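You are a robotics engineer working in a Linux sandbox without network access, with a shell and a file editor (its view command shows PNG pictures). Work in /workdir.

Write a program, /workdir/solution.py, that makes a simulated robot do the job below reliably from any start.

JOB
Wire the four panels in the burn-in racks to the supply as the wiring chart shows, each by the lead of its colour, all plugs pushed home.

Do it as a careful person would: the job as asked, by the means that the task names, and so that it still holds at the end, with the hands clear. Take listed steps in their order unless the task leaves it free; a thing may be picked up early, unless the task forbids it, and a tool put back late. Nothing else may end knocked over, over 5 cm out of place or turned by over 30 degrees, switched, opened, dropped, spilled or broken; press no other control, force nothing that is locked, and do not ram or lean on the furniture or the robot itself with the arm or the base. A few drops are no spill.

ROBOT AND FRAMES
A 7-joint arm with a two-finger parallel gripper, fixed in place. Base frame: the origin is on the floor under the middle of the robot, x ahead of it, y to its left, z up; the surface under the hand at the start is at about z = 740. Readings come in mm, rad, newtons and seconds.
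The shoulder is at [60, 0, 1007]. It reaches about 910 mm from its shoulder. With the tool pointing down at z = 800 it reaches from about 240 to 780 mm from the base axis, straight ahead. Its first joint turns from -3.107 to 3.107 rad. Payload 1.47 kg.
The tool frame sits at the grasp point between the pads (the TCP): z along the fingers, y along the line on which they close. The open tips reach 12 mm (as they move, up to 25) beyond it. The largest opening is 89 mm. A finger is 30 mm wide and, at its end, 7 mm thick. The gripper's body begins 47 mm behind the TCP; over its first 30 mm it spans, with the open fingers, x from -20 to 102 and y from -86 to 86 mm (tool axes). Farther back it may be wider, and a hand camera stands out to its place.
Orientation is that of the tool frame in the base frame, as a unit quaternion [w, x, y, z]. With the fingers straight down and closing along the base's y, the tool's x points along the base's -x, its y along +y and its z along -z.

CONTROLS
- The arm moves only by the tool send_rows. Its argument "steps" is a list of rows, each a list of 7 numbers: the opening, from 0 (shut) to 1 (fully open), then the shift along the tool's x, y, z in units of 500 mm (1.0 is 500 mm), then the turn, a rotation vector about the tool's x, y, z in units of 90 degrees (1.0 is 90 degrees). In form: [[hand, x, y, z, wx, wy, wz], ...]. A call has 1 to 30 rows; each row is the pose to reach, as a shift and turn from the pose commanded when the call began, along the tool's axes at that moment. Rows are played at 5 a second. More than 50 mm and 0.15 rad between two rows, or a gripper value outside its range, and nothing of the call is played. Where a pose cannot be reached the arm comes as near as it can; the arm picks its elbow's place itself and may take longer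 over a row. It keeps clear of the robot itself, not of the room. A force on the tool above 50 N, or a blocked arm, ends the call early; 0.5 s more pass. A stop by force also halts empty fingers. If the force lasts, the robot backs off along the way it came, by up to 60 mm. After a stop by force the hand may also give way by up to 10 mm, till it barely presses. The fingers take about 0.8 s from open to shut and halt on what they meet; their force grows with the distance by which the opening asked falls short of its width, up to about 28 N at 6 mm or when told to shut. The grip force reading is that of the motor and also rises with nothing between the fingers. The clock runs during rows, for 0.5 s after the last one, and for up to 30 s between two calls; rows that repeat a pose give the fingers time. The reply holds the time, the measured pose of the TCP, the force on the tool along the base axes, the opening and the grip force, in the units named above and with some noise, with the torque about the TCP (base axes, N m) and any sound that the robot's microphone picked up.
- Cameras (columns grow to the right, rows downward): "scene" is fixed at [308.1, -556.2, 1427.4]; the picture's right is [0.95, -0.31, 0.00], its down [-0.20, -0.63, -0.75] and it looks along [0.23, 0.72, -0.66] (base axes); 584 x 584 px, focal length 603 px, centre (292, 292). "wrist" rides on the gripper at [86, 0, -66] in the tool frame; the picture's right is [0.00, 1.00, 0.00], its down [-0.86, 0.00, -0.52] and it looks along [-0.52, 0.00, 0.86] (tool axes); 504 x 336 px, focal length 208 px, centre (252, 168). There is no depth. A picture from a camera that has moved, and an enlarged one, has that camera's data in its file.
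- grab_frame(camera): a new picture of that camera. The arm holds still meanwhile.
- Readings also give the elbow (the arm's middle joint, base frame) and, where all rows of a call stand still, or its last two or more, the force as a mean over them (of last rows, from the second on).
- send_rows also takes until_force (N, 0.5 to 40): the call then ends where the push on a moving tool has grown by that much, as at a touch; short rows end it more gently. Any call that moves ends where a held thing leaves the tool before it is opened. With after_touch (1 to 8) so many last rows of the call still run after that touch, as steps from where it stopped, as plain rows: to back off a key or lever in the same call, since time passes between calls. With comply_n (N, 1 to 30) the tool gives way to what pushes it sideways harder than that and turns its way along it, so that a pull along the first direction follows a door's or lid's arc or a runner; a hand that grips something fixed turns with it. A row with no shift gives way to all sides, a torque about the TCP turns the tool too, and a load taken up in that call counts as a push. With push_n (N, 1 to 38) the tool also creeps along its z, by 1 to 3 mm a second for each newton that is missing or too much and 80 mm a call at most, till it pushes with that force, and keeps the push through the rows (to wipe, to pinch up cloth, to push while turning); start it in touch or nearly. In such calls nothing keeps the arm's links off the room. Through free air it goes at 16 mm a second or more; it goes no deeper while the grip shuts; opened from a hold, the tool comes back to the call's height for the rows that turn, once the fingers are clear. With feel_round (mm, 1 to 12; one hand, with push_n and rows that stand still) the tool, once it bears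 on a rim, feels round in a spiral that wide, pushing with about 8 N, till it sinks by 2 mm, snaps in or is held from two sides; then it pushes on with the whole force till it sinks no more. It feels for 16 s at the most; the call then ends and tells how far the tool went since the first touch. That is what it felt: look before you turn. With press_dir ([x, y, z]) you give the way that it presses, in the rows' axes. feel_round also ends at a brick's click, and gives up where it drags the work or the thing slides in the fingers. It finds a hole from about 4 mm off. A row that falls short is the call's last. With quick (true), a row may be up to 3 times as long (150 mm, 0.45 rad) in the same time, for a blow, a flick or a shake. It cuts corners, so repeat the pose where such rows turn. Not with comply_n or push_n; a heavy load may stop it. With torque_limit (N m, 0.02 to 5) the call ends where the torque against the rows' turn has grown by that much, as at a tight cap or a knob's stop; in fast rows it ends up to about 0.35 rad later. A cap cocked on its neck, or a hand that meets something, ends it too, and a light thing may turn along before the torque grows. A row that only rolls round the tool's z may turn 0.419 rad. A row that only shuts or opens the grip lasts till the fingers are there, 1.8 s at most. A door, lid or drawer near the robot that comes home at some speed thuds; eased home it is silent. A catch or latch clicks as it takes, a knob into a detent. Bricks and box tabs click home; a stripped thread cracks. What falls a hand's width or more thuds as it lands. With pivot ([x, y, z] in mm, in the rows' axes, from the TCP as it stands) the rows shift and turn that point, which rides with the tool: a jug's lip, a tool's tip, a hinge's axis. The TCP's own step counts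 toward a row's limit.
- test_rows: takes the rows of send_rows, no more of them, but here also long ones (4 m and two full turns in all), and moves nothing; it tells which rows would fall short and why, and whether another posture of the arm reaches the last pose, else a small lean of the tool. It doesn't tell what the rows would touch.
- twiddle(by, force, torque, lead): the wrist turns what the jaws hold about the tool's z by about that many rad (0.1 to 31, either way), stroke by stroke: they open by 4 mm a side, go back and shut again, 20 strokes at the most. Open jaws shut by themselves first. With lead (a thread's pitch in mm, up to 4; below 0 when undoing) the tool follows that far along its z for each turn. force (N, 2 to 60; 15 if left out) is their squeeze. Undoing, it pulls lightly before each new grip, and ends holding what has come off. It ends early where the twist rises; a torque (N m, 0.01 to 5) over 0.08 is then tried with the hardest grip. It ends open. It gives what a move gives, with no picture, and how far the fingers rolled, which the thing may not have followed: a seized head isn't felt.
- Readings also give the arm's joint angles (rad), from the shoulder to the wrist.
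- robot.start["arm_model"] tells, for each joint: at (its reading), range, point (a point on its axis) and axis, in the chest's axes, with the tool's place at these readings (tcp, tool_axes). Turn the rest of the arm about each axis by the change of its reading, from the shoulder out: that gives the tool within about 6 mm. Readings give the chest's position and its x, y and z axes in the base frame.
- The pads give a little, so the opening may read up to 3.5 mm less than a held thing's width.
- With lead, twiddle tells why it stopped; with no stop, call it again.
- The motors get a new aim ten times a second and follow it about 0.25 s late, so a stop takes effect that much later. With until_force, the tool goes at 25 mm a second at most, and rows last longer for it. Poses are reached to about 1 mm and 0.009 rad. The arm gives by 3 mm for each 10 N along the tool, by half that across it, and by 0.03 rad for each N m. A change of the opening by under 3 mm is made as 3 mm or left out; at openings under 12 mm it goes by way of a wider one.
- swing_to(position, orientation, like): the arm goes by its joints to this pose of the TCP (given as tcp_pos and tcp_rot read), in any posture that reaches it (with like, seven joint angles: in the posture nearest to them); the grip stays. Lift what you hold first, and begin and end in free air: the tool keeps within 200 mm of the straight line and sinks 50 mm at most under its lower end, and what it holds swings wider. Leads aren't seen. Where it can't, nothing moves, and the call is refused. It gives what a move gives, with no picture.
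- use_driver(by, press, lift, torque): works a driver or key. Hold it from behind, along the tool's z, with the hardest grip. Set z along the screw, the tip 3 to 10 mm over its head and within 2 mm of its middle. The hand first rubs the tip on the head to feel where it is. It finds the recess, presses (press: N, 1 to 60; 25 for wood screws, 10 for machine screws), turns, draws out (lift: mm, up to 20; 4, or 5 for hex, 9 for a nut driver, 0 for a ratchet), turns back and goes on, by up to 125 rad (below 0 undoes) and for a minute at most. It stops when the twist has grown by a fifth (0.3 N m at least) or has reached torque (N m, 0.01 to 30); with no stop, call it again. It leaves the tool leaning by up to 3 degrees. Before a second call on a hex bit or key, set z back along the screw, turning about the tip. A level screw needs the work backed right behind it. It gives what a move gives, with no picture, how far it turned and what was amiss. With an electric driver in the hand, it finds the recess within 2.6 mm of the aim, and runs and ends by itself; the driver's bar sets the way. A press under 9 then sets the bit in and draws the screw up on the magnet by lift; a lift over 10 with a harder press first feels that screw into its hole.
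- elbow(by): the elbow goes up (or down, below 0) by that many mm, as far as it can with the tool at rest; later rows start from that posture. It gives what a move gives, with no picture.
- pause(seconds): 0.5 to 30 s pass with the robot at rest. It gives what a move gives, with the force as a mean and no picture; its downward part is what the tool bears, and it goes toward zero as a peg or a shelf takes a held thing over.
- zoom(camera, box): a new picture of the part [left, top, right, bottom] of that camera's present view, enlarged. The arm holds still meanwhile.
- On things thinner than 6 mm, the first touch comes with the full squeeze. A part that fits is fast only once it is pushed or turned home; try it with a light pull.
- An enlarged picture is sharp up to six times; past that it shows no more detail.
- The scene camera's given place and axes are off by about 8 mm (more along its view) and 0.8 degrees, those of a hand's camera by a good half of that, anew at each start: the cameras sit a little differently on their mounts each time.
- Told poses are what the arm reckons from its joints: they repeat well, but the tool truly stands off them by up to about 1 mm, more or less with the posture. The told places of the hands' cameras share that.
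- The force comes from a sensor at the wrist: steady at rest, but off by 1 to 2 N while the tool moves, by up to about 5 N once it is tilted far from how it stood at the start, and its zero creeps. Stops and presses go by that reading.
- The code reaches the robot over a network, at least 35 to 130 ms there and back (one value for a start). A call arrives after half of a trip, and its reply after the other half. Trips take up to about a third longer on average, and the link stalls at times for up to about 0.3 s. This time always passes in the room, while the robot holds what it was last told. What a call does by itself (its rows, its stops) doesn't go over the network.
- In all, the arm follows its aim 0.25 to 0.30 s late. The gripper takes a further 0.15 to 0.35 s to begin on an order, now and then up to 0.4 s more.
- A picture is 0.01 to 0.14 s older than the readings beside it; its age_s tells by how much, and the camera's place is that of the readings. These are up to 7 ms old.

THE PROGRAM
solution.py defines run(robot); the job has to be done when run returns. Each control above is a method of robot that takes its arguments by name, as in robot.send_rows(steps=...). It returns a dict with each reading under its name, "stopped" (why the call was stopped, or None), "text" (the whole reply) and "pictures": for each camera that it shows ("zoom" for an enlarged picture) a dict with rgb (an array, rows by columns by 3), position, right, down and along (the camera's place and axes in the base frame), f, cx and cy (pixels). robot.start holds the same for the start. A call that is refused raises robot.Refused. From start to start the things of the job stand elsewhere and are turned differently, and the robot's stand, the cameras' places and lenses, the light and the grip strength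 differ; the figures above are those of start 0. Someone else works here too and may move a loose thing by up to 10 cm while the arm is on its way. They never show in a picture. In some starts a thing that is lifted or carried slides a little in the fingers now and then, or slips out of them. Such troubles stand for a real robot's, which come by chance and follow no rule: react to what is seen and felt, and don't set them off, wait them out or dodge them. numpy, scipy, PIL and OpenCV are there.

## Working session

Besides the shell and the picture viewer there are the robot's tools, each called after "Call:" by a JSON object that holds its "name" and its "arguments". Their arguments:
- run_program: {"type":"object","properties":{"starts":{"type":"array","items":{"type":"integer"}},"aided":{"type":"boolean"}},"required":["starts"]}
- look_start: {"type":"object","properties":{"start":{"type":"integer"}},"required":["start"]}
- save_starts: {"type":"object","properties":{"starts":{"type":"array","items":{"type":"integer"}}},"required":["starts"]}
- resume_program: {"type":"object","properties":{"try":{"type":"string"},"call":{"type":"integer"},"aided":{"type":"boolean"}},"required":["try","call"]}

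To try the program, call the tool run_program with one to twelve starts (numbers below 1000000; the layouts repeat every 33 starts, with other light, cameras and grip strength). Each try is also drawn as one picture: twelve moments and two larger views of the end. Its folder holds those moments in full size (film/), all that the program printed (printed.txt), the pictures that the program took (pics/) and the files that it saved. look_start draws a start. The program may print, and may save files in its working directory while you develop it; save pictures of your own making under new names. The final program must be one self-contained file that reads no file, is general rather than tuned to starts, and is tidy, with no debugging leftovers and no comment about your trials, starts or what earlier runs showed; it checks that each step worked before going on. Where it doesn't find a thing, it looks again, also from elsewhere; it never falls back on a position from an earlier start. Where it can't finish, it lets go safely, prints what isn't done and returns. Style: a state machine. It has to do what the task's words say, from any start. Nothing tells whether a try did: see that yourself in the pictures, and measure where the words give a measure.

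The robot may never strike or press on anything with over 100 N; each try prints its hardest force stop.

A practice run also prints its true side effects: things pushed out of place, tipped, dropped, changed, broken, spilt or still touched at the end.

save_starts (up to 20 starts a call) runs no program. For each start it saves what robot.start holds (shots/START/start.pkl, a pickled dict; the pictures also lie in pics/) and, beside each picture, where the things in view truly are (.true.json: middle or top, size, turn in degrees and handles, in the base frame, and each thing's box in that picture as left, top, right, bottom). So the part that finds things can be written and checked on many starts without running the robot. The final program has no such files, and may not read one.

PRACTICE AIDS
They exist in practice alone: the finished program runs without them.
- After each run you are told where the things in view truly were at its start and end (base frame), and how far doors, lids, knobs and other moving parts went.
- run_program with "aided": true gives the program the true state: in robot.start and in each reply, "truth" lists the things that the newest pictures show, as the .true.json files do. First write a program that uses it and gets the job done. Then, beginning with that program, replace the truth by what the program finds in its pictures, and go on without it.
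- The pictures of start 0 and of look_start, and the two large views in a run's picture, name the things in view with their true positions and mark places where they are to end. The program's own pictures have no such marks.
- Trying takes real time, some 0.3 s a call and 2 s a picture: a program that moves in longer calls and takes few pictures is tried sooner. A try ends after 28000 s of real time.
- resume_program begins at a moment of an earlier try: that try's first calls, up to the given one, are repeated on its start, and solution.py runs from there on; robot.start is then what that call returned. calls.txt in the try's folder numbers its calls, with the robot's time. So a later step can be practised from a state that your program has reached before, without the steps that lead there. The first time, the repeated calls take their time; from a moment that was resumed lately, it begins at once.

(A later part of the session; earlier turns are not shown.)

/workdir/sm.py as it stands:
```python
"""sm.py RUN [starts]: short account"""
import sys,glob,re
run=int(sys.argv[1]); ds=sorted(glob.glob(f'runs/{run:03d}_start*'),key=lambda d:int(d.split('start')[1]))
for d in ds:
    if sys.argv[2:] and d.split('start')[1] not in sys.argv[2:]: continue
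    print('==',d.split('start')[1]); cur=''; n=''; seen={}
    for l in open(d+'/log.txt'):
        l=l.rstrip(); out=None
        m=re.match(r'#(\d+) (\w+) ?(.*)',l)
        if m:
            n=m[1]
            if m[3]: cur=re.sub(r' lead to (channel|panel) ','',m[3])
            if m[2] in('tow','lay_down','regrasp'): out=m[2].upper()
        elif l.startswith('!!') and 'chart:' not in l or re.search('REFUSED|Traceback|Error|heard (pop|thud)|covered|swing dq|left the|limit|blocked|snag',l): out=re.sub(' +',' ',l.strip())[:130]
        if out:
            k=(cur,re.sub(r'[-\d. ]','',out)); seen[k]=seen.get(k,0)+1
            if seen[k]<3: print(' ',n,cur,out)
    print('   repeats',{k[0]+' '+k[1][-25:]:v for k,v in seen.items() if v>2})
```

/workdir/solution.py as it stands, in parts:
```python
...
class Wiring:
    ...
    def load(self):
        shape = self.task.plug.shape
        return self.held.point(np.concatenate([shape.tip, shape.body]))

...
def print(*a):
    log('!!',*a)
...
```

```bash
cd /workdir && cat src/h_job*
```

```text
# ---------------------------------------------------------------- the job

MOST_SURVEYS, MOST_FAILURES, MOST_INSPECTIONS = 6, 24, 8
LOOK_DOWN = 31
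FIRST_PUSH = {"round": 16, "flat": 25}
SIGHT_TOLERANCE = {"round": 1.5, "flat": 3.3}


class Wiring:
    """A state machine: each state is a method that returns the next one."""

    def __init__(self, robot):
        self.robot, self.arm = robot, Arm(robot)
        self.supply, self.tasks, self.task = None, [], None
        self.held = None
        self.surveys = self.inspections = self.troubles_holding = 0

    def run(self):
        state = self.survey
        while state:
            try:
                state = state()
            except (Trouble, self.robot.Refused) as trouble:
                print(f"{state.__name__}: {trouble}")
                state = self.recover

    # -- learning the station

    def survey(self):
        """Find the racks and the supply, read their labels and the chart, and list the tasks."""
        arm, nudge = self.arm, self.surveys
        self.surveys += 1
        bench = np.array([560.0, 130.0 + 40 * (0, 1, -1)[nudge % 3], TABLE])
        arm.go_to_one_of([camera_on(bench, 460 + 15 * nudge, 0, 38)])
        racks = sorted(find_racks(arm.picture()), key=lambda rack: -rack[1])
        if len(racks) != 2:
            raise Trouble("the two racks are not in sight")
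        supply = (racks[0] + racks[1]) / 2 + [-31, -9, 10]
        self.furnish([Pose(rack + 5 * UP, np.eye(3)) for rack in racks], Pose(supply, np.eye(3)))
        chart = read_chart(arm.look(supply + [215, 0, 80], 420 + 20 * nudge, 0, 68 + 12 * (nudge % 2), 1.5))
        sightings = []
        left, right, holes = ([0, 1], racks[0]), ([2, 3], racks[1]), ([4, 5, 6, 7], supply)
        for (numbers, place), far, yaw, tilt in (
                (holes, 230, 0, 48), (left, 250, 70, 45), (left, 240, -115, -20), (holes, 240, -140, -12),
                (right, 250, -75, 45), (right, 240, 110, -15), (holes, 240, 140, -12)):
            view = arm.look(place, far + 10 * nudge, yaw, tilt, 2, short=90 if yaw == 0 else 8 * nudge)
            uv = find_holes(view) if place is supply else find_slots(view, place)
            if uv is not None:
                sightings.append((view, numbers, uv))
        if chart is None or any(sum(numbers[0] == first for _, numbers, _ in sightings) < 2 for first in (0, 2, 4)):
            raise Trouble("the chart or some sockets could not be made out")
        places, miss = triangulate(arm.mount, sightings, np.repeat([SLOT_HEIGHT, HOLE_HEIGHT], 4))
        if miss > 0.6:
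            raise Trouble("the pictures of the sockets disagree")
        self.list_tasks(chart, places, [view for view, _, _ in sightings])
        return self.choose

    def furnish(self, racks, supply):
        self.arm.room = Room()
        for rack in racks:
            self.arm.room.add_rack(rack)
        self.arm.room.add_supply(supply.shifted((TABLE - supply.at[2]) * UP))
        self.supply = supply

    def list_tasks(self, chart, places, views):
        groups = [places[:2], places[2:4], places[4:]]
        *racks, supply = [Pose(group.mean(axis=0), turn(UP, yaw_of(group[0] - group[-1]) - 90)) for group in groups]
        self.furnish(racks, supply)
        slots = [Pose(places[k], racks[k // 2].axes @ turn([0, 1, 0], 90) @ turn([1, 0, 0], 90)) for k in range(4)]
        holes = [Pose(place, supply.axes) for place in places[4:]]
        panels = assign([np.max([label_scores(view, place + rack.axes @ [-98, -15, -32], -18 * rack.axes[:, 1],
                                              14 * rack.axes[:, 0], "ABCD") for view in views], axis=0)
                         for place, rack in zip(places, np.repeat(racks, 2))], "ABCD")
        channels = assign([np.max([label_scores(view, hole.at + 28 * UP, -16 * hole.axes[:, 1], 14 * UP, "1234", True)
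                                   for view in views], axis=0) for hole in holes], "1234")
        if not panels or not channels:
            raise Trouble("the labels could not be read")
        print("chart:", ", ".join(" ".join(row) for row in chart))
        rounds, flats = [], {}
        for panel, colour, channel in chart:
            near = Task(f"{colour} lead to channel {channel}", colour, "round", holes[channels.index(channel)])
            far = Task(f"{colour} lead to panel {panel}", colour, "flat", slots[panels.index(panel)], other_end=near)
            near.other_end = flats[panels.index(panel)] = far
            rounds.append(near)
        flats[1].after, flats[2].after = flats[0], flats[3]
        rounds.sort(key=lambda task: -np.linalg.norm(task.socket.at - task.other_end.socket.at))
        self.tasks = rounds + [flats[k] for k in (0, 1, 3, 2)]

    # -- finding a plug

    def choose(self):
        """The supply's ends first; in each rack the outer panel first, as the hand leans over the inner one."""
        waiting = [task for task in self.tasks if not task.done and task.failures < MOST_FAILURES]
        if not waiting or self.arm.heard("pop"):
            return self.inspect if self.inspections < MOST_INSPECTIONS else self.withdraw
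        waiting = [task for task in waiting if task.kind == waiting[0].kind and task.after not in waiting]
        self.task = task = min(waiting, key=lambda task: task.put_off)
        return self.regrasp if task.at_socket else self.locate if task.seen else self.search

    def overviews(self):
        """Pictures of the bench from above, beginning where the plug was last known to be."""
        arm, middle, known = self.arm, self.supply.at[1], self.task.last_place
        spots = [(500, middle + side) for side in (0, 230, -230)]
        spots += [(x, middle + side) for x, sides in ((620, (-160, 160)), (480, (-420, 420))) for side in sides]
        if known is not None:
            spots.insert(0, (np.clip(known[0], 470, 560), known[1]))
        for x, y in spots:
            spot = np.array([x, y + 12 * (self.task.failures % 3), TABLE])
            if self.task.within_reach(spot, 200):
                arm.go_to_one_of(camera_on(spot - [90, 0, 0], far, 0, tilt)
                                 for far in (400, 350) for tilt in (25, 10, 40, -5))
                yield arm.picture(spot, 1.6)

    def search(self):
        """Look over the bench, noting every plug that is still to be wired; failing that, note where the lead ends."""
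        task, sightings = self.task, []
        for view in self.overviews():
            for colour in COLOURS:
                self.note_plugs(view, [end for end in self.tasks if end.colour == colour and not end.done])
            if task.seen:
                return self.locate
            sightings.append(PlugFinder(view, task.colour).patches(self.arm.room, LEAD_THICKNESS / 2, 0.8, 3.5))
        lead = np.array([place for place in agreed(sightings) if task.within_reach(place)])
        if len(lead) and (task.last_place is None or np.linalg.norm(lead - task.last_place, axis=1).min() > 150):
            start = lead.mean(axis=0) if task.other_end.last_place is None else task.other_end.last_place
            task.last_place = lead[along_lead(start, lead, lead).argmax()]
        if task.last_place is None:
            raise Trouble(f"the {task.colour} lead is not in sight")
        return self.tow

    def note_plugs(self, view, ends):
        if all(task.seen for task in ends):
            return
        for pose in PlugFinder(view, ends[0].colour).plugs(self.arm.room):
            known = [task.seen.at for task in ends if task.seen] + [at for task in ends for at in task.false_places]
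            if ends[0].within_reach(pose.at) and all(np.linalg.norm(place - pose.at) > 15 for place in known):
                close = PlugFinder(self.arm.picture(pose.at, 5), ends[0].colour)
                plug = identify([close], pose, [task.kind for task in ends])
                for task in ends:
                    if plug.sure and task.kind == plug.shape.kind and not task.seen:
                        task.seen = plug.pose

    def locate(self):
        """Measure the plug from straight above and from the side, and plan the grip."""
        arm, task = self.arm, self.task
        rough, task.seen = task.seen, None
        yaw = yaw_of(rough.axes[:, 0])
        arm.go_to_one_of(camera_on(rough.at, far, yaw + more, LOOK_DOWN + lean)
                         for lean in (0, 20) for more in (0, 90, -90, 180) for far in (190, 230))
        above = PlugFinder(arm.picture(rough.at, 2.5), task.colour)
        found = min(above.plugs(arm.room), key=lambda pose: np.linalg.norm(pose.at - rough.at), default=rough)
        arm.go_to_one_of(arm.aim.shifted(side * found.axes[:, 1] + rise * UP)
                         for rise in (0, 40) for side in (90, -90, 60, -60))
        finders = [above, PlugFinder(arm.picture(found.at, 4), task.colour)]
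        plug = identify(finders, found, [end.kind for end in (task, task.other_end) if not end.done])
        if not plug.sure:
            task.false_places, task.last_place = (*task.false_places, rough.at), rough.at
            return self.search
        if plug.shape.kind != task.kind:
            task.other_end.seen = plug.pose
            raise Trouble("the plug there is the lead's other end")
        task.plug, task.seen, task.last_place = plug, plug.pose, plug.pose.at
        task.bench = PlugFinder(arm.picture(), task.colour)
        task.plan = usable(arm, insertions(arm, task, plug.shape), plug.pose)
        anyhow = grips_from_above(arm, plug.pose, plug.shape.opening, grid([0, -8, 8], [0, -3.5, 3.5]))
        grip = unrolled(plug.pose) @ task.plan.grip if task.plan else next(anyhow, None)
        if grip is None or covered(finders, plug) or task.failures % 3 == 2:
            return self.tow
        task.grasp = raised(grip, 3.6) if crowded(above, plug) else grip
        return self.grasp

    def tow(self):
        """Pinch the lead near a plug that the hand cannot get at, and draw the plug out onto the open bench."""
        arm, task = self.arm, self.task
        plug, task.last_place, task.seen, task.false_places = task.last_place, None, None, ()
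        inward = np.sign(self.supply.at[1] - plug[1])
        spot = np.array([np.clip(plug[0] - 40, 440, self.supply.at[0] - 70), plug[1], TABLE])
        spot[1] += inward * (60 + 50 * min(len(task.bad_pinches), 2))
        views = []
        for shift in ([0, 0, 0], [-100, 0, 0], [0, 100 * inward, 0]):
            arm.go_to_one_of(camera_on(spot + shift - [back, 0, 0], far, 0, tilt)
                             for back in (0, 40) for far in (320, 370) for tilt in (LOOK_DOWN, 45, 15))
            views.append(arm.picture(spot, 1.4))
        grip = plan_pinch(arm, views, task, plug)
        task.bad_pinches = (plug if grip is None else grip.at, *task.bad_pinches[:3])
        if grip is None:
            raise Trouble("no free piece of the lead is in sight")
        path, place = plan_tow(arm, task, grip, plug, PlugFinder(views[1], task.colour).cluttered)
        arm.grip(PINCH_OPENING)
        arm.travel(grip.shifted(45 * UP))
        arm.descend(grip)
        arm.grip(0)
        if arm.width < 0.8:
            raise Trouble("the fingers missed the lead")
        if any(arm.touch(pose, 4, 15) for pose in path[1:-1]):
            raise Trouble("the lead does not come freely")
        arm.touch(path[-1], 4, 15)
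        task.failures, task.last_place, task.bad_pinches = task.failures + 1, place, ()
        arm.grip(24)
        arm.slip_out(way_out(arm, arm.aim, arm.opening, 70))
        return self.search

    # -- wiring it

    def grasp(self):
        """Take the plug off the bench; where another lead comes with it, grip higher or tow the plug away first."""
        arm, task = self.arm, self.task
        shape, pose = task.plug.shape, task.plug.pose
        arm.grip(shape.opening)
        arm.travel(task.grasp.shifted(40 * UP))
        if arm.touch(task.grasp.shifted(14 * UP), 6, 13):
            raise Trouble("something is under the hand")
        again = fit_plug([PlugFinder(arm.picture(pose.at, 3), task.colour)], shape, pose, [2, 2, 0, 0, 0, 4])
        if again.contrast < 0.24 or np.linalg.norm(again.pose.at - pose.at) > 2.5:
            raise Trouble("the plug has moved")
        arm.descend(task.grasp)
        arm.grip(0)
        for gap in (3.6, 4.8):
            if arm.width > shape.width + 0.9:
                arm.grip(shape.opening)
                arm.play([raised(arm.aim, gap)])
                arm.grip(0)
        if not 10.5 < arm.width < 20.5:
            raise Trouble(f"the fingers closed to {arm.width} mm")
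        self.held, self.troubles_holding = between_pads(arm.pose.inverse() @ pose), 0
        snagged = arm.touch(arm.aim.shifted(40 * UP), 8, 10) and arm.width > 10
        finder = self.look_at_held()
        if snagged or trapped(finder, shape, arm.pose @ self.held):
            arm.set_down()
            self.held = None
            arm.grip(shape.opening)
            arm.slip_out(way_out(arm, arm.aim, arm.opening, 70))
            return self.tow
        if task.plan is None or not -0.7 < arm.width - shape.width < 0.9:
            task.failures += 1
            return self.lay_down
        self.check_held(finder)
        return self.carry

    def regrasp(self):
        """Take hold of a plug that stands out of its socket, and push it home, or draw it back to insert it anew."""
        arm, task = self.arm, self.task
        task.regrasps += 1
        shapes = [ROUND] if task.kind == "round" else [FLAT, FLAT_ON_EDGE]
        plans = [plan for shape in shapes for plan in insertions(arm, task, shape)[:1]]
        out = self.sticks_out(task)
        if not plans or np.isinf(out) or task.regrasps % 5 == 0:
            task.at_socket = False
            return self.search
        task.plan = plan = plans[task.regrasps // 3 % len(plans)]
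        task.plug = replace(task.plug, shape=plan.shape, pose=resting(task.plug.pose, plan.shape))
        task.grasp, way = task.plug.pose @ plan.grip, plan.seat.axes[:, 0]
        path = way_in(arm, plan.seat.shifted(-out * way) @ plan.grip, plan.shape.opening)
        arm.grip(plan.shape.opening)
        arm.travel(path[0])
        arm.come_in(path)
        arm.grip(0)
        if abs(arm.width - plan.shape.width) > 1.5:
            raise Trouble(f"the fingers closed to {arm.width} mm")
        self.held, self.troubles_holding = plan.grip.inverse(), 0
        if task.snapped and task.regrasps < 3 and out < 4.5:
            arm.press(plan.seat @ plan.grip, way, 22)
            return self.release
        arm.draw_out(-way, 4 - out)
        arm.heard("pop")
        return self.insert

    def lay_down(self):
        """Put the held plug back on the bench, on a spot where it can be taken well."""
        arm, task = self.arm, self.task
        spot, path = plan_lay_down(arm, task)
        arm.travel(path[0], self.load())
        for pose in path[1:]:
            arm.move(pose, 15)
        arm.touch(path[-1].shifted(-13.5 * UP))
        arm.grip(30)
        self.held, task.seen, task.last_place = None, spot, spot.at
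        arm.move(arm.aim.shifted(45 * UP))
        return self.choose

    def load(self):
        shape = self.task.plug.shape
        return self.held.point(np.concatenate([shape.tip, shape.body]))

    def look_at_held(self):
        return PlugFinder(self.arm.picture(self.arm.pose.point(self.held.at), 4), self.task.colour)

    def check_held(self, finder):
        """See that the plug sits between the fingers as it was taken; tells how far it is to the side."""
        arm, shape = self.arm, self.task.plug.shape
        expected = arm.pose @ self.held
        plug, slid = (fit_plug([finder], shape, expected, [far, 0.5, far, 0, 2 * far, 1]) for far in (0.7, 3))
        if slid.contrast > plug.contrast + 0.1:
            plug = slid
        if plug.contrast < 0.23 or abs(arm.width - shape.width) > 1.5:
            raise Trouble("the plug is not seen in the fingers")
        if np.linalg.norm(np.cross(plug.pose.at - expected.at, unit(expected.at - finder.view.eye.at))) > 3.8:
            raise Trouble("the plug has slid in the fingers")
        return expected.local(plug.pose.at)[1]

    def tool_for(self, plug_pose):
        return plug_pose @ self.held.inverse()

    def carry(self):
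        """Bring the plug before its socket, and line it up by sight."""
        arm, shape, seat = self.arm, self.task.plan.shape, self.task.plan.seat
        path = way_in(arm, self.tool_for(seat.shifted(-(shape.tip_length + 8) * seat.axes[:, 0])), shape.width)
        arm.travel(path[0], self.load())
        aside = self.check_held(self.look_at_held())
        arm.come_in(path)
        if shape.kind == "flat":
            aside -= block_offset(arm.picture(seat.at, 4), seat.shifted((HALF_LENGTH + 2.5) * seat.axes[:, 0]))
        self.held = self.held.shifted(0.7 * np.clip(aside, -2.5, 2.5) * self.held.axes[:, 1])
        return self.insert

    def short_of_home(self):
        """How far the tool still has to go, with the plug in the fingers as it was taken."""
        return -self.task.plan.seat.local(self.arm.pose.point(self.held.at))[0]

    def insert(self):
        """Push the plug home till it snaps; where it misses its socket, feel for that first."""
        arm, shape, seat = self.arm, self.task.plan.shape, self.task.plan.seat
        home, way = self.tool_for(seat), seat.axes[:, 0]
        arm.heard("snap")
        if arm.press(home, way, FIRST_PUSH[shape.kind]):
            return self.release
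        if self.short_of_home() > 2:
            tip = self.held.point([HALF_LENGTH + shape.tip_length, 0, 0])
            arm.play([arm.aim] * 3, push_n=12, feel_round=4, pivot=tip.tolist(),
                     press_dir=(arm.aim.axes.T @ way).tolist())
            found = arm.pose.shifted(self.short_of_home() * way)
            arm.relax()
            if (np.linalg.norm(found.at - home.at) < 4.5 and arm.press(found, way, 26)) or arm.heard("snap"):
                return self.release
        if shape.kind == "flat" and np.linalg.norm(arm.pose.at - home.at) < 4:
            return self.push_on
        raise Trouble("the plug did not snap in")

    def push_on(self):
        """Where the fingers meet the socket with the plug nearly home, grip it farther back and push again."""
        arm, shape, seat = self.arm, self.task.plan.shape, self.task.plan.seat
        plug, way = plug_at(self.look_at_held(), shape, seat), seat.axes[:, 0]
        out = -seat.local(plug.pose.at)[0]
        if plug.contrast > 0.3 and out < 3.3:
            arm.grip(shape.width + 5)
            arm.move(arm.aim.shifted(-max(out - self.short_of_home(), 2.5) * way))
            arm.grip(0)
            if arm.press(arm.pose.shifted(3 * way), way, 22):
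                return self.release
        raise Trouble("the plug did not snap in")

    def release(self):
        arm, task = self.arm, self.task
        arm.grip(task.plan.shape.opening)
        self.held = None
        task.done = task.snapped = True
        task.at_socket, task.seen, task.last_place = False, None, task.socket.at
        for other in self.tasks:
            other.put_off = False
        arm.aim = arm.pose
        path = way_out(arm, arm.aim, arm.opening, 90 if task.kind == "round" else 130)
        hole = task.other_end.socket if task.kind == "flat" else task.socket
        arm.room.add_plug(task, task.socket, hole.point([-80, 0, 0]))
        arm.slip_out(path)
        return self.choose

    # -- checking, and ending

    def inspect(self):
        """Check by sight that every wired plug is still home."""
        self.inspections += 1
        for task in (task for task in self.tasks if task.done):
            out = self.sticks_out(task)
            if out > SIGHT_TOLERANCE[task.kind] + 0.5 * min(task.regrasps, 3):
                print(f"inspect: the {task.name} is not home")
                task.done, task.at_socket = False, np.isfinite(out)
                del self.arm.room.plugs[task]
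        waiting = any(not task.done and task.failures < MOST_FAILURES for task in self.tasks)
        return self.choose if waiting else self.withdraw

    def sticks_out(self, task):
        """How far the plug stands out of its socket, as a leaning one does; endless if it is not seen there."""
        seat = task.seats(task.shape)[0]
        for turned in (0, 35, -35):
            if task.kind == "round":
                view = self.arm.look(seat.at, 210, turned, 38, 4)
            else:
                view = self.arm.look(seat.at, 190, yaw_of(seat.at) + turned, 60, 4, short=70)
            finder = PlugFinder(view, task.colour)
            plug = plug_at(finder, task.shape, seat)
            if plug.contrast > (0.27 if finder.shows(plug.pose) else 0.39):
                leans = plug.pose.axes[:, 0] @ seat.axes[:, 0] < np.cos(np.radians(7))
                return max(-seat.local(plug.pose.at)[0], 5 if leans else 0)
        return np.inf

    def recover(self):
        """Free the hand, and go on with what can be done."""
        arm, task = self.arm, self.task
        if task is None:
            return self.survey if self.surveys < MOST_SURVEYS else self.finish
        task.failures += 1
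        task.put_off = True
        if task.failures > 2 * MOST_FAILURES:
            return self.finish
        if self.held is not None:
            place = arm.pose.point(self.held.at)
            task.seen, task.last_place = None, place * [1, 1, 0] + TABLE * UP
            task.at_socket, task.snapped = np.linalg.norm(place - task.socket.at) < 35, False
            self.troubles_holding += 1
            if arm.width > 10 and (not task.at_socket or arm.draw_out(-task.socket.axes[:, 0], 30)):
                task.at_socket = False
                if self.troubles_holding < 3:
                    return self.lay_down
                arm.set_down()
        self.held = None
        if arm.opening < FULL_OPENING:
            arm.grip(max(arm.opening, 28))
            arm.back_off()
        return self.choose

    def withdraw(self):
        """Take the hand well clear of the leads; should a plug be heard to come out meanwhile, go back to it."""
        self.arm.go_to_one_of([camera_on(np.array([self.supply.at[0] - 100, self.supply.at[1], TABLE]), 460, 0, 38)])
        return self.inspect if self.arm.heard("pop") and self.inspections < MOST_INSPECTIONS else self.finish

    def finish(self):
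        """End with the fingers open, and tell what is not done."""
        if self.arm.opening < 28:
            with contextlib.suppress(self.robot.Refused):
                self.arm.grip(28)
        for name in [task.name for task in self.tasks if not task.done] if self.tasks else ["any of the wiring"]:
            print("not done:", name)
        return None


def between_pads(pose):
    """A plug's pose in the tool's frame, once the pads have lined it up."""
    forward = unit(pose.axes[:, 0] * [1, 0, 1])
    across = np.array([0, np.sign(pose.axes[1, 1]), 0])
    return Pose(pose.at * [1, 0, 1], frame(forward, np.cross(forward, across)))


def plug_at(finder, shape, seat):
    """The best fit for a plug that is in its socket, or part of the way in."""
    shape = replace(shape, tip=shape.body)
    return max((fit_plug([finder], shape, seat.shifted(-out * seat.axes[:, 0]), [2, 0.4, 0.4, 3, 1.5, 1.5])
                for out in (0, 4, 8)), key=lambda plug: plug.contrast)


def crowded(finder, plug):
    """Whether another lead lies so close beside the plug that the fingers would take it too."""
    near = plug.shape.width / 2 + np.arange(1.5, 7)
    return finder.cluttered(level(plug.pose).point(grid(np.arange(-24, 12), np.r_[near, -near], [-3]))).sum() > 8


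def covered(finders, plug):
    """Whether another lead lies across the plug."""
    top = plug.pose.point(grid(np.arange(-20, 12), [-2, 0, 2], [plug.shape.half_height + 1]))
    return all(finder.cluttered(top).sum() > 5 for finder in finders)


def trapped(finder, shape, pose):
    """Whether another lead lies on the held plug, between the fingers."""
    top = grid(np.arange(-11, 11), np.linspace(-1, 1, 9) * (shape.width / 2 - 1.5), [shape.half_height])
    return finder.cluttered(pose.point(top)).sum() > 7


def run(robot):
    Wiring(robot).run()
```

Call:
{"name": "run_program", "arguments": {"starts": [146,147,148,149,150,151,173,178], "aided": true}}

```text
start 146: the program ran to its end; ended at 663 s after 479 calls; force stops 0; side effects: none; picture: runs/046_start146/film.png
truly, at the start (base frame, mm): red test lead middle [549.0, 11.0, 744.0]; flat red plug middle [537.0, -247.0, 746.0], turned -90.0 degrees; round red plug middle [587.0, 265.0, 746.0], turned 168.0 degrees; yellow test lead middle [573.0, 269.0, 743.0]; flat yellow plug middle [533.0, 526.0, 746.0], turned -149.0 degrees; round yellow plug middle [594.0, 13.0, 746.0], turned -14.0 degrees; blue test lead middle [511.0, 56.0, 742.0]; flat blue plug middle [495.0, -204.0, 746.0], turned -128.0 degrees; round blue plug middle [526.0, 318.0, 746.0], turned -2.0 degrees; white test lead middle [537.0, 159.0, 742.0]; flat white plug middle [533.0, 420.0, 746.0], turned -96.0 degrees; round white plug middle [542.0, -103.0, 746.0], turned 4.0 degrees
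truly, at the end (base frame, mm): red test lead middle [592.0, 5.0, 787.0]; flat red plug middle [685.0, -125.0, 789.0], turned 89.0 degrees; round red plug middle [642.0, 58.0, 780.0], turned -93.0 degrees; yellow test lead middle [606.0, 289.0, 799.0]; flat yellow plug middle [685.0, 485.0, 789.0], turned 91.0 degrees; round yellow plug middle [642.0, 106.0, 780.0], turned 114.0 degrees; blue test lead middle [600.0, -35.0, 791.0]; flat blue plug middle [685.0, -207.0, 789.0], turned 89.0 degrees; round blue plug middle [642.0, 154.0, 780.0], turned 65.0 degrees; white test lead middle [591.0, 253.0, 800.0]; flat white plug middle [685.0, 403.0, 789.0], turned 91.0 degrees; round white plug middle [642.0, 201.0, 780.0], turned -99.0 degrees
done 8 fails [1, 1, 0, 0, 0, 0, 0, 1] calls 479 clock 662.8 cpu 38

start 147: the program ran to its end; ended at 572 s after 412 calls; force stops 0; side effects: none; picture: runs/046_start147/film.png
truly, at the start (base frame, mm): red test lead middle [417.0, 111.0, 742.0]; flat red plug middle [399.0, -149.0, 746.0], turned -110.0 degrees; round red plug middle [436.0, 373.0, 746.0], turned -2.0 degrees; yellow test lead middle [564.0, 165.0, 742.0]; flat yellow plug middle [509.0, 420.0, 746.0], turned -131.0 degrees; round yellow plug middle [618.0, -92.0, 746.0], turned 13.0 degrees; blue test lead middle [488.0, 85.0, 742.0]; flat blue plug middle [498.0, -175.0, 746.0], turned -124.0 degrees; round blue plug middle [477.0, 347.0, 746.0], turned 4.0 degrees; white test lead middle [530.0, 70.0, 742.0]; flat white plug middle [510.0, 330.0, 746.0], turned -115.0 degrees; round white plug middle [550.0, -191.0, 746.0], turned 6.0 degrees
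truly, at the end (base frame, mm): red test lead middle [564.0, -110.0, 796.0]; flat red plug middle [685.0, -175.0, 789.0], turned 90.0 degrees; round red plug middle [642.0, 8.0, 780.0], turned -88.0 degrees; yellow test lead middle [603.0, 256.0, 787.0]; flat yellow plug middle [685.0, 435.0, 789.0], turned 91.0 degrees; round yellow plug middle [642.0, 56.0, 780.0], turned 95.0 degrees; blue test lead middle [604.0, -66.0, 790.0]; flat blue plug middle [685.0, -257.0, 789.0], turned 89.0 degrees; round blue plug middle [642.0, 104.0, 780.0], turned -80.0 degrees; white test lead middle [581.0, 221.0, 781.0]; flat white plug middle [686.0, 353.0, 789.0], turned 92.0 degrees; round white plug middle [642.0, 152.0, 780.0], turned 95.0 degrees
done 8 fails [0, 0, 0, 0, 0, 0, 0, 1] calls 412 clock 572.2 cpu 30

start 148: the program ran to its end; ended at 755 s after 521 calls; force stops 0; side effects: none; picture: runs/046_start148/film.png
truly, at the start (base frame, mm): red test lead middle [467.0, 59.0, 742.0]; flat red plug middle [474.0, -202.0, 746.0], turned -104.0 degrees; round red plug middle [460.0, 321.0, 746.0], turned 3.0 degrees; yellow test lead middle [506.0, 167.0, 742.0]; flat yellow plug middle [510.0, 428.0, 746.0], turned -144.0 degrees; round yellow plug middle [503.0, -95.0, 746.0], turned 1.0 degrees; blue test lead middle [574.0, -3.0, 743.0]; flat blue plug middle [511.0, -255.0, 746.0], turned -160.0 degrees; round blue plug middle [631.0, 253.0, 746.0], turned -5.0 degrees; white test lead middle [574.0, 240.0, 742.0]; flat white plug middle [556.0, 500.0, 746.0], turned -110.0 degrees; round white plug middle [594.0, -21.0, 746.0], turned 4.0 degrees
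truly, at the end (base frame, mm): red test lead middle [634.0, -53.0, 777.0]; flat red plug middle [685.0, -125.0, 789.0], turned 89.0 degrees; round red plug middle [642.0, 58.0, 780.0], turned -83.0 degrees; yellow test lead middle [604.0, 305.0, 783.0]; flat yellow plug middle [685.0, 485.0, 789.0], turned 90.0 degrees; round yellow plug middle [642.0, 106.0, 780.0], turned 98.0 degrees; blue test lead middle [632.0, -26.0, 773.0]; flat blue plug middle [685.0, -207.0, 789.0], turned 90.0 degrees; round blue plug middle [642.0, 154.0, 780.0], turned 90.0 degrees; white test lead middle [568.0, 301.0, 785.0]; flat white plug middle [685.0, 403.0, 789.0], turned 90.0 degrees; round white plug middle [642.0, 202.0, 780.0], turned 77.0 degrees
done 8 fails [0, 3, 0, 0, 0, 1, 0, 0] calls 521 clock 754.6 cpu 42

start 149: the program ran to its end; ended at 606 s after 454 calls; force stops 0; side effects: none; picture: runs/046_start149/film.png
truly, at the start (base frame, mm): red test lead middle [418.0, 75.0, 742.0]; flat red plug middle [423.0, -186.0, 746.0], turned -105.0 degrees; round red plug middle [413.0, 337.0, 746.0], turned 3.0 degrees; yellow test lead middle [546.0, 254.0, 743.0]; flat yellow plug middle [507.0, 512.0, 746.0], turned -160.0 degrees; round yellow plug middle [583.0, -5.0, 746.0], turned 7.0 degrees; blue test lead middle [578.0, 34.0, 742.0]; flat blue plug middle [522.0, -220.0, 746.0], turned -114.0 degrees; round blue plug middle [635.0, 290.0, 746.0], turned -11.0 degrees; white test lead middle [554.0, 140.0, 743.0]; flat white plug middle [561.0, 398.0, 746.0], turned -178.0 degrees; round white plug middle [550.0, -122.0, 746.0], turned -18.0 degrees
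truly, at the end (base frame, mm): red test lead middle [569.0, -70.0, 785.0]; flat red plug middle [685.0, -125.0, 789.0], turned 90.0 degrees; round red plug middle [642.0, 58.0, 780.0], turned -86.0 degrees; yellow test lead middle [598.0, 309.0, 780.0]; flat yellow plug middle [685.0, 485.0, 789.0], turned 91.0 degrees; round yellow plug middle [642.0, 107.0, 780.0], turned 91.0 degrees; blue test lead middle [599.0, -33.0, 784.0]; flat blue plug middle [685.0, -207.0, 789.0], turned 90.0 degrees; round blue plug middle [642.0, 154.0, 780.0], turned -86.0 degrees; white test lead middle [579.0, 307.0, 774.0]; flat white plug middle [685.0, 403.0, 789.0], turned 91.0 degrees; round white plug middle [642.0, 202.0, 781.0], turned -76.0 degrees
done 8 fails [0, 0, 0, 0, 0, 1, 0, 1] calls 454 clock 605.9 cpu 34

start 150: the program ran to its end; ended at 575 s after 439 calls; force stops 0; side effects: none; picture: runs/046_start150/film.png
truly, at the start (base frame, mm): red test lead middle [483.0, 11.0, 743.0]; flat red plug middle [529.0, -245.0, 746.0], turned -82.0 degrees; round red plug middle [432.0, 268.0, 746.0], turned 12.0 degrees; yellow test lead middle [549.0, 241.0, 742.0]; flat yellow plug middle [517.0, 499.0, 746.0], turned -167.0 degrees; round yellow plug middle [581.0, -19.0, 746.0], turned 9.0 degrees; blue test lead middle [492.0, 82.0, 742.0]; flat blue plug middle [474.0, -170.0, 746.0], turned -112.0 degrees; round blue plug middle [506.0, 339.0, 746.0], turned -2.0 degrees; white test lead middle [520.0, 150.0, 743.0]; flat white plug middle [544.0, 409.0, 746.0], turned -91.0 degrees; round white plug middle [489.0, -108.0, 746.0], turned 1.0 degrees
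truly, at the end (base frame, mm): red test lead middle [589.0, 8.0, 790.0]; flat red plug middle [685.0, -125.0, 789.0], turned 90.0 degrees; round red plug middle [642.0, 58.0, 780.0], turned -93.0 degrees; yellow test lead middle [600.0, 302.0, 791.0]; flat yellow plug middle [685.0, 485.0, 789.0], turned 91.0 degrees; round yellow plug middle [642.0, 106.0, 780.0], turned 97.0 degrees; blue test lead middle [596.0, -27.0, 796.0]; flat blue plug middle [685.0, -208.0, 790.0], turned 91.0 degrees; round blue plug middle [642.0, 154.0, 780.0], turned -68.0 degrees; white test lead middle [590.0, 263.0, 785.0]; flat white plug middle [685.0, 403.0, 789.0], turned 91.0 degrees; round white plug middle [642.0, 202.0, 780.0], turned 97.0 degrees
done 8 fails [0, 0, 0, 0, 0, 1, 0, 0] calls 439 clock 575.4 cpu 33

start 151: the program ran to its end; ended at 626 s after 448 calls; force stops 0; side effects: none; picture: runs/046_start151/film.png
truly, at the start (base frame, mm): red test lead middle [446.0, 52.0, 742.0]; flat red plug middle [428.0, -208.0, 746.0], turned -134.0 degrees; round red plug middle [428.0, 310.0, 746.0], turned 21.0 degrees; yellow test lead middle [480.0, 183.0, 742.0]; flat yellow plug middle [475.0, 444.0, 746.0], turned -113.0 degrees; round yellow plug middle [486.0, -79.0, 746.0], turned 3.0 degrees; blue test lead middle [539.0, 30.0, 743.0]; flat blue plug middle [500.0, -228.0, 746.0], turned -152.0 degrees; round blue plug middle [579.0, 289.0, 747.0], turned -44.0 degrees; white test lead middle [564.0, 264.0, 742.0]; flat white plug middle [532.0, 523.0, 746.0], turned -102.0 degrees; round white plug middle [596.0, 4.0, 746.0], turned 9.0 degrees
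truly, at the end (base frame, mm): red test lead middle [566.0, -60.0, 788.0]; flat red plug middle [685.0, -125.0, 789.0], turned 89.0 degrees; round red plug middle [642.0, 58.0, 780.0], turned -92.0 degrees; yellow test lead middle [607.0, 306.0, 788.0]; flat yellow plug middle [685.0, 485.0, 789.0], turned 91.0 degrees; round yellow plug middle [642.0, 106.0, 780.0], turned 92.0 degrees; blue test lead middle [606.0, -17.0, 787.0]; flat blue plug middle [685.0, -207.0, 789.0], turned 90.0 degrees; round blue plug middle [642.0, 154.0, 780.0], turned -79.0 degrees; white test lead middle [606.0, 249.0, 789.0]; flat white plug middle [685.0, 403.0, 789.0], turned 90.0 degrees; round white plug middle [642.0, 202.0, 780.0], turned -92.0 degrees
done 8 fails [0, 0, 1, 0, 0, 0, 0, 1] calls 448 clock 626.4 cpu 34

start 173: the program ran to its end; ended at 709 s after 524 calls; force stops 0; side effects: none; picture: runs/046_start173/film.png
truly, at the start (base frame, mm): red test lead middle [461.0, 91.0, 742.0]; flat red plug middle [478.0, -169.0, 746.0], turned -102.0 degrees; round red plug middle [443.0, 353.0, 746.0], turned 6.0 degrees; yellow test lead middle [555.0, 288.0, 743.0]; flat yellow plug middle [497.0, 541.0, 746.0], turned -76.0 degrees; round yellow plug middle [614.0, 33.0, 746.0], turned 13.0 degrees; blue test lead middle [563.0, 44.0, 743.0]; flat blue plug middle [542.0, -216.0, 746.0], turned -116.0 degrees; round blue plug middle [585.0, 305.0, 746.0], turned -1.0 degrees; white test lead middle [559.0, 172.0, 743.0]; flat white plug middle [565.0, 431.0, 746.0], turned -122.0 degrees; round white plug middle [563.0, -89.0, 746.0], turned -14.0 degrees
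truly, at the end (base frame, mm): red test lead middle [591.0, 26.0, 807.0]; flat red plug middle [685.0, -125.0, 790.0], turned 91.0 degrees; round red plug middle [642.0, 58.0, 780.0], turned -77.0 degrees; yellow test lead middle [603.0, 300.0, 796.0]; flat yellow plug middle [685.0, 485.0, 789.0], turned 90.0 degrees; round yellow plug middle [642.0, 106.0, 779.0], turned 92.0 degrees; blue test lead middle [596.0, -34.0, 786.0]; flat blue plug middle [685.0, -207.0, 789.0], turned 90.0 degrees; round blue plug middle [642.0, 154.0, 780.0], turned -81.0 degrees; white test lead middle [579.0, 261.0, 805.0]; flat white plug middle [685.0, 403.0, 789.0], turned 90.0 degrees; round white plug middle [642.0, 202.0, 780.0], turned 91.0 degrees
done 8 fails [3, 0, 1, 0, 0, 1, 0, 0] calls 524 clock 709.5 cpu 44

start 178: the program ran to its end; ended at 788 s after 560 calls; force stops 0; side effects: none; picture: runs/046_start178/film.png
truly, at the start (base frame, mm): red test lead middle [455.0, 160.0, 742.0]; flat red plug middle [454.0, -101.0, 746.0], turned -104.0 degrees; round red plug middle [423.0, 415.0, 746.0], turned 35.0 degrees; yellow test lead middle [494.0, 229.0, 743.0]; flat yellow plug middle [458.0, 485.0, 746.0], turned -91.0 degrees; round yellow plug middle [594.0, -3.0, 746.0], turned 18.0 degrees; blue test lead middle [494.0, 99.0, 743.0]; flat blue plug middle [493.0, -160.0, 746.0], turned -145.0 degrees; round blue plug middle [446.0, 353.0, 746.0], turned 4.0 degrees; white test lead middle [546.0, 29.0, 742.0]; flat white plug middle [567.0, 288.0, 746.0], turned -117.0 degrees; round white plug middle [523.0, -233.0, 746.0], turned -6.0 degrees
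truly, at the end (base frame, mm): red test lead middle [563.0, -65.0, 802.0]; flat red plug middle [685.0, -125.0, 790.0], turned 91.0 degrees; round red plug middle [642.0, 58.0, 780.0], turned 79.0 degrees; yellow test lead middle [600.0, 306.0, 787.0]; flat yellow plug middle [685.0, 485.0, 789.0], turned 91.0 degrees; round yellow plug middle [642.0, 106.0, 780.0], turned 86.0 degrees; blue test lead middle [595.0, -32.0, 787.0]; flat blue plug middle [685.0, -206.0, 789.0], turned 91.0 degrees; round blue plug middle [642.0, 154.0, 780.0], turned -85.0 degrees; white test lead middle [564.0, 300.0, 787.0]; flat white plug middle [685.0, 403.0, 789.0], turned 90.0 degrees; round white plug middle [642.0, 202.0, 780.0], turned 93.0 degrees
done 8 fails [0, 0, 0, 0, 0, 3, 0, 1] calls 560 clock 788.4 cpu 41
```

```bash
cd /workdir && python sm.py 046 2>&1 | cut -c1-220 | head -70; python - <<'P'
import pickle,glob,json
for f in sorted(glob.glob('shots/*/start.pkl'),key=lambda s:int(s.split('/')[1])):
    d=pickle.load(open(f,'rb')); print(f, d['tcp_pos'], d['chest position'], d['pictures']['scene']['position'])
P
python -m pyflakes solution.py 2>&1 | head
```

```text
== 146
  59 yellow3 LAY_DOWN
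  114 blue2 LAY_DOWN
  389 redC LAY_DOWN
  443 redC #464 swing dq [-0.3 -0. 0.3 0. 0. 0. -0. ] [-0.1 0. -0.4 2.6 -1.3 -0.6 1. ]
  443 redC #465 swing dq [-0.5 0. 0.5 0. 0. -0. -0. ] [ 0.2 -0. -0.7 2.5 -2.1 -0.4 1.8]
   repeats {'redC #swingdq[][]': 3}
== 147
  335 redC LAY_DOWN
  385 redC #406 swing dq [-0.5 -0. 0.5 0. 0. 0. -0. ] [ 0.4 0. -0.9 2.4 -2. -0.4 1.8]
   repeats {}
== 148
  82 blue2 TOW
  109 blue2 !! locate: the plug there is the lead's other end
  173 blue2 TOW
  336 whiteB LAY_DOWN
  450 redC #455 swing dq [-0.3 0. 0.3 -0. -0. 0. 0. ] [-0.1 0. -0. 2.4 -0.8 1.2 1.5]
  486 redC #516 swing dq [ 0.4 -0. -0.4 0. 0. -0. -0. ] [-0.7 0. 0. 2.4 1.5 0.9 -2.2]
   repeats {}
== 149
  247 whiteB LAY_DOWN
  370 redC LAY_DOWN
  421 redC #448 swing dq [-0.4 -0. 0.4 0. 0. 0. -0. ] [-0.2 -0. -0.6 2.5 -1.9 0.1 1.3]
   repeats {}
== 150
  246 whiteB LAY_DOWN
  397 redC #425 swing dq [-0.4 0. 0.4 -0. -0. 0. 0. ] [-0.2 0. -0.6 2.5 -1.9 0.1 1.3]
  397 redC #434 swing dq [ 0.3 0. -0.3 0. 0. -0. -0. ] [-0.7 0. 0. 2.4 1.5 0.9 -2.2]
   repeats {}
== 151
  124 white1 LAY_DOWN
  366 redC LAY_DOWN
   repeats {}
== 173
  49 yellow3 TOW
  49 yellow3 !! tow: there is no good place to draw the plug to
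  102 yellow3 TOW
  199 white1 !! grasp: the fingers closed to 0.0 mm
  336 whiteB LAY_DOWN
  489 redC #511 swing dq [-0.6 0. 0.6 0. 0.1 -0. -0.1] [ 0.2 -0. -0.7 2.5 -2.1 -0.4 1.8]
  489 redC #513 swing dq [ 0.2 -0.1 -0.3 0. 0.3 0. -0.4] [ 0.8 -0.1 -1. 2.4 -2.9 0. 2.8]
   repeats {'yellow3 TOW': 3}
== 178
  252 whiteB TOW
  287 whiteB #297 heard thud [-0.1, 0.1, 0.0]
  287 whiteB !! grasp: the plug has slid in the fingers
  299 whiteB LAY_DOWN
  381 whiteB TOW
  470 redC LAY_DOWN
  528 redC #554 swing dq [-0.4 0. 0.4 -0. -0. -0. 0. ] [-0.2 -0. -0.6 2.5 -1.9 0.1 1.3]
   repeats {}
shots/0/start.pkl [352.8, 115.7, 1062.3] [0.1, -0.0, 1007.1] [ 308.1 -556.2 1427.4]
shots/1/start.pkl [388.0, 52.2, 1102.7] [-0.1, -0.0, 1006.9] [ 368.4 -597.  1540. ]
shots/2/start.pkl [398.8, -235.3, 1037.6] [0.1, -0.1, 1007.1] [ 201.9   51.2 1762.1]
shots/3/start.pkl [406.8, 284.7, 1074.3] [0.2, 0.1, 1007.1] [ 275.1 -343.9 1594.5]
shots/4/start.pkl [402.7, 227.7, 1090.7] [0.0, -0.1, 1007.1] [ 185.1 -476.7 1536.3]
shots/5/start.pkl [431.1, -277.3, 1030.5] [0.1, -0.0, 1007.1] [  33.7  570.  1501.7]
shots/6/start.pkl [433.8, -78.5, 1073.5] [0.1, 0.0, 1006.9] [ 282.6 -540.7 1436.4]
shots/7/start.pkl [496.0, 82.2, 1027.8] [-0.0, 0.1, 1007.0] [ 229.9 -584.5 1355.7]
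shots/8/start.pkl [527.8, -39.3, 1026.6] [0.0, 0.2, 1006.9] [ 141.5  602.3 1627.1]
shots/9/start.pkl [440.9, -197.6, 1102.8] [-0.1, 0.1, 1007.1] [ -148.2 -1189.7  1704.1]
shots/10/start.pkl [392.7, 361.7, 1088.8] [0.0, 0.0, 1007.0] [ 193.1 -288.1 1634.1]
shots/11/start.pkl [412.2, 268.7, 1044.9] [-0.1, -0.0, 1007.0] [ -72.9 -571.7 1747.7]
shots/12/start.pkl [411.9, 244.1, 1052.4] [-0.1, 0.0, 1007.0] [ 324.8 -667.1 1363.3]
shots/13/start.pkl [405.2, -223.2, 1062.5] [0.0, 0.0, 1007.0] [ 145.1  597.7 1583.7]
shots/14/start.pkl [360.8, 150.9, 1034.1] [0.2, -0.1, 1006.8] [ -24.2 -688.4 1695.4]
shots/15/start.pkl [484.2, -206.1, 1108.3] [0.1, 0.1, 1007.0] [ -379.  -1028.4  1712.8]
shots/16/start.pkl [258.4, 399.8, 1033.1] [-0.0, 0.2, 1007.1] [  25.3 -405.5 1455.5]
shots/17/start.pkl [390.9, -19.7, 1102.0] [0.1, -0.1, 1007.0] [ -39.6 -777.1 1531.4]
shots/18/start.pkl [421.2, 211.3, 1107.7] [0.1, -0.1, 1007.0] [ 139.1 -292.1 1616.1]
shots/19/start.pkl [390.8, 363.3, 1088.3] [-0.1, -0.1, 1007.1] [-190.  -571.2 1648.9]
shots/45/start.pkl [359.5, -57.5, 1084.7] [0.2, 0.0, 1007.2] [ 105.6  511.  1585.9]
shots/46/start.pkl [391.8, -6.5, 1050.7] [0.1, -0.0, 1006.9] [  39.   600.4 1509.8]
shots/68/start.pkl [388.2, 330.4, 1096.0] [-0.1, -0.1, 1006.9] [ 118.4 -566.5 1362.8]
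shots/140/start.pkl [422.2, 183.4, 1115.6] [-0.2, -0.1, 1006.9] [  80.3 -449.2 1433.8]
shots/145/start.pkl [396.6, -167.0, 1068.1] [0.0, 0.1, 1007.0] [  51.   541.5 1562.7]
python3.13: No module named pyflakes
```

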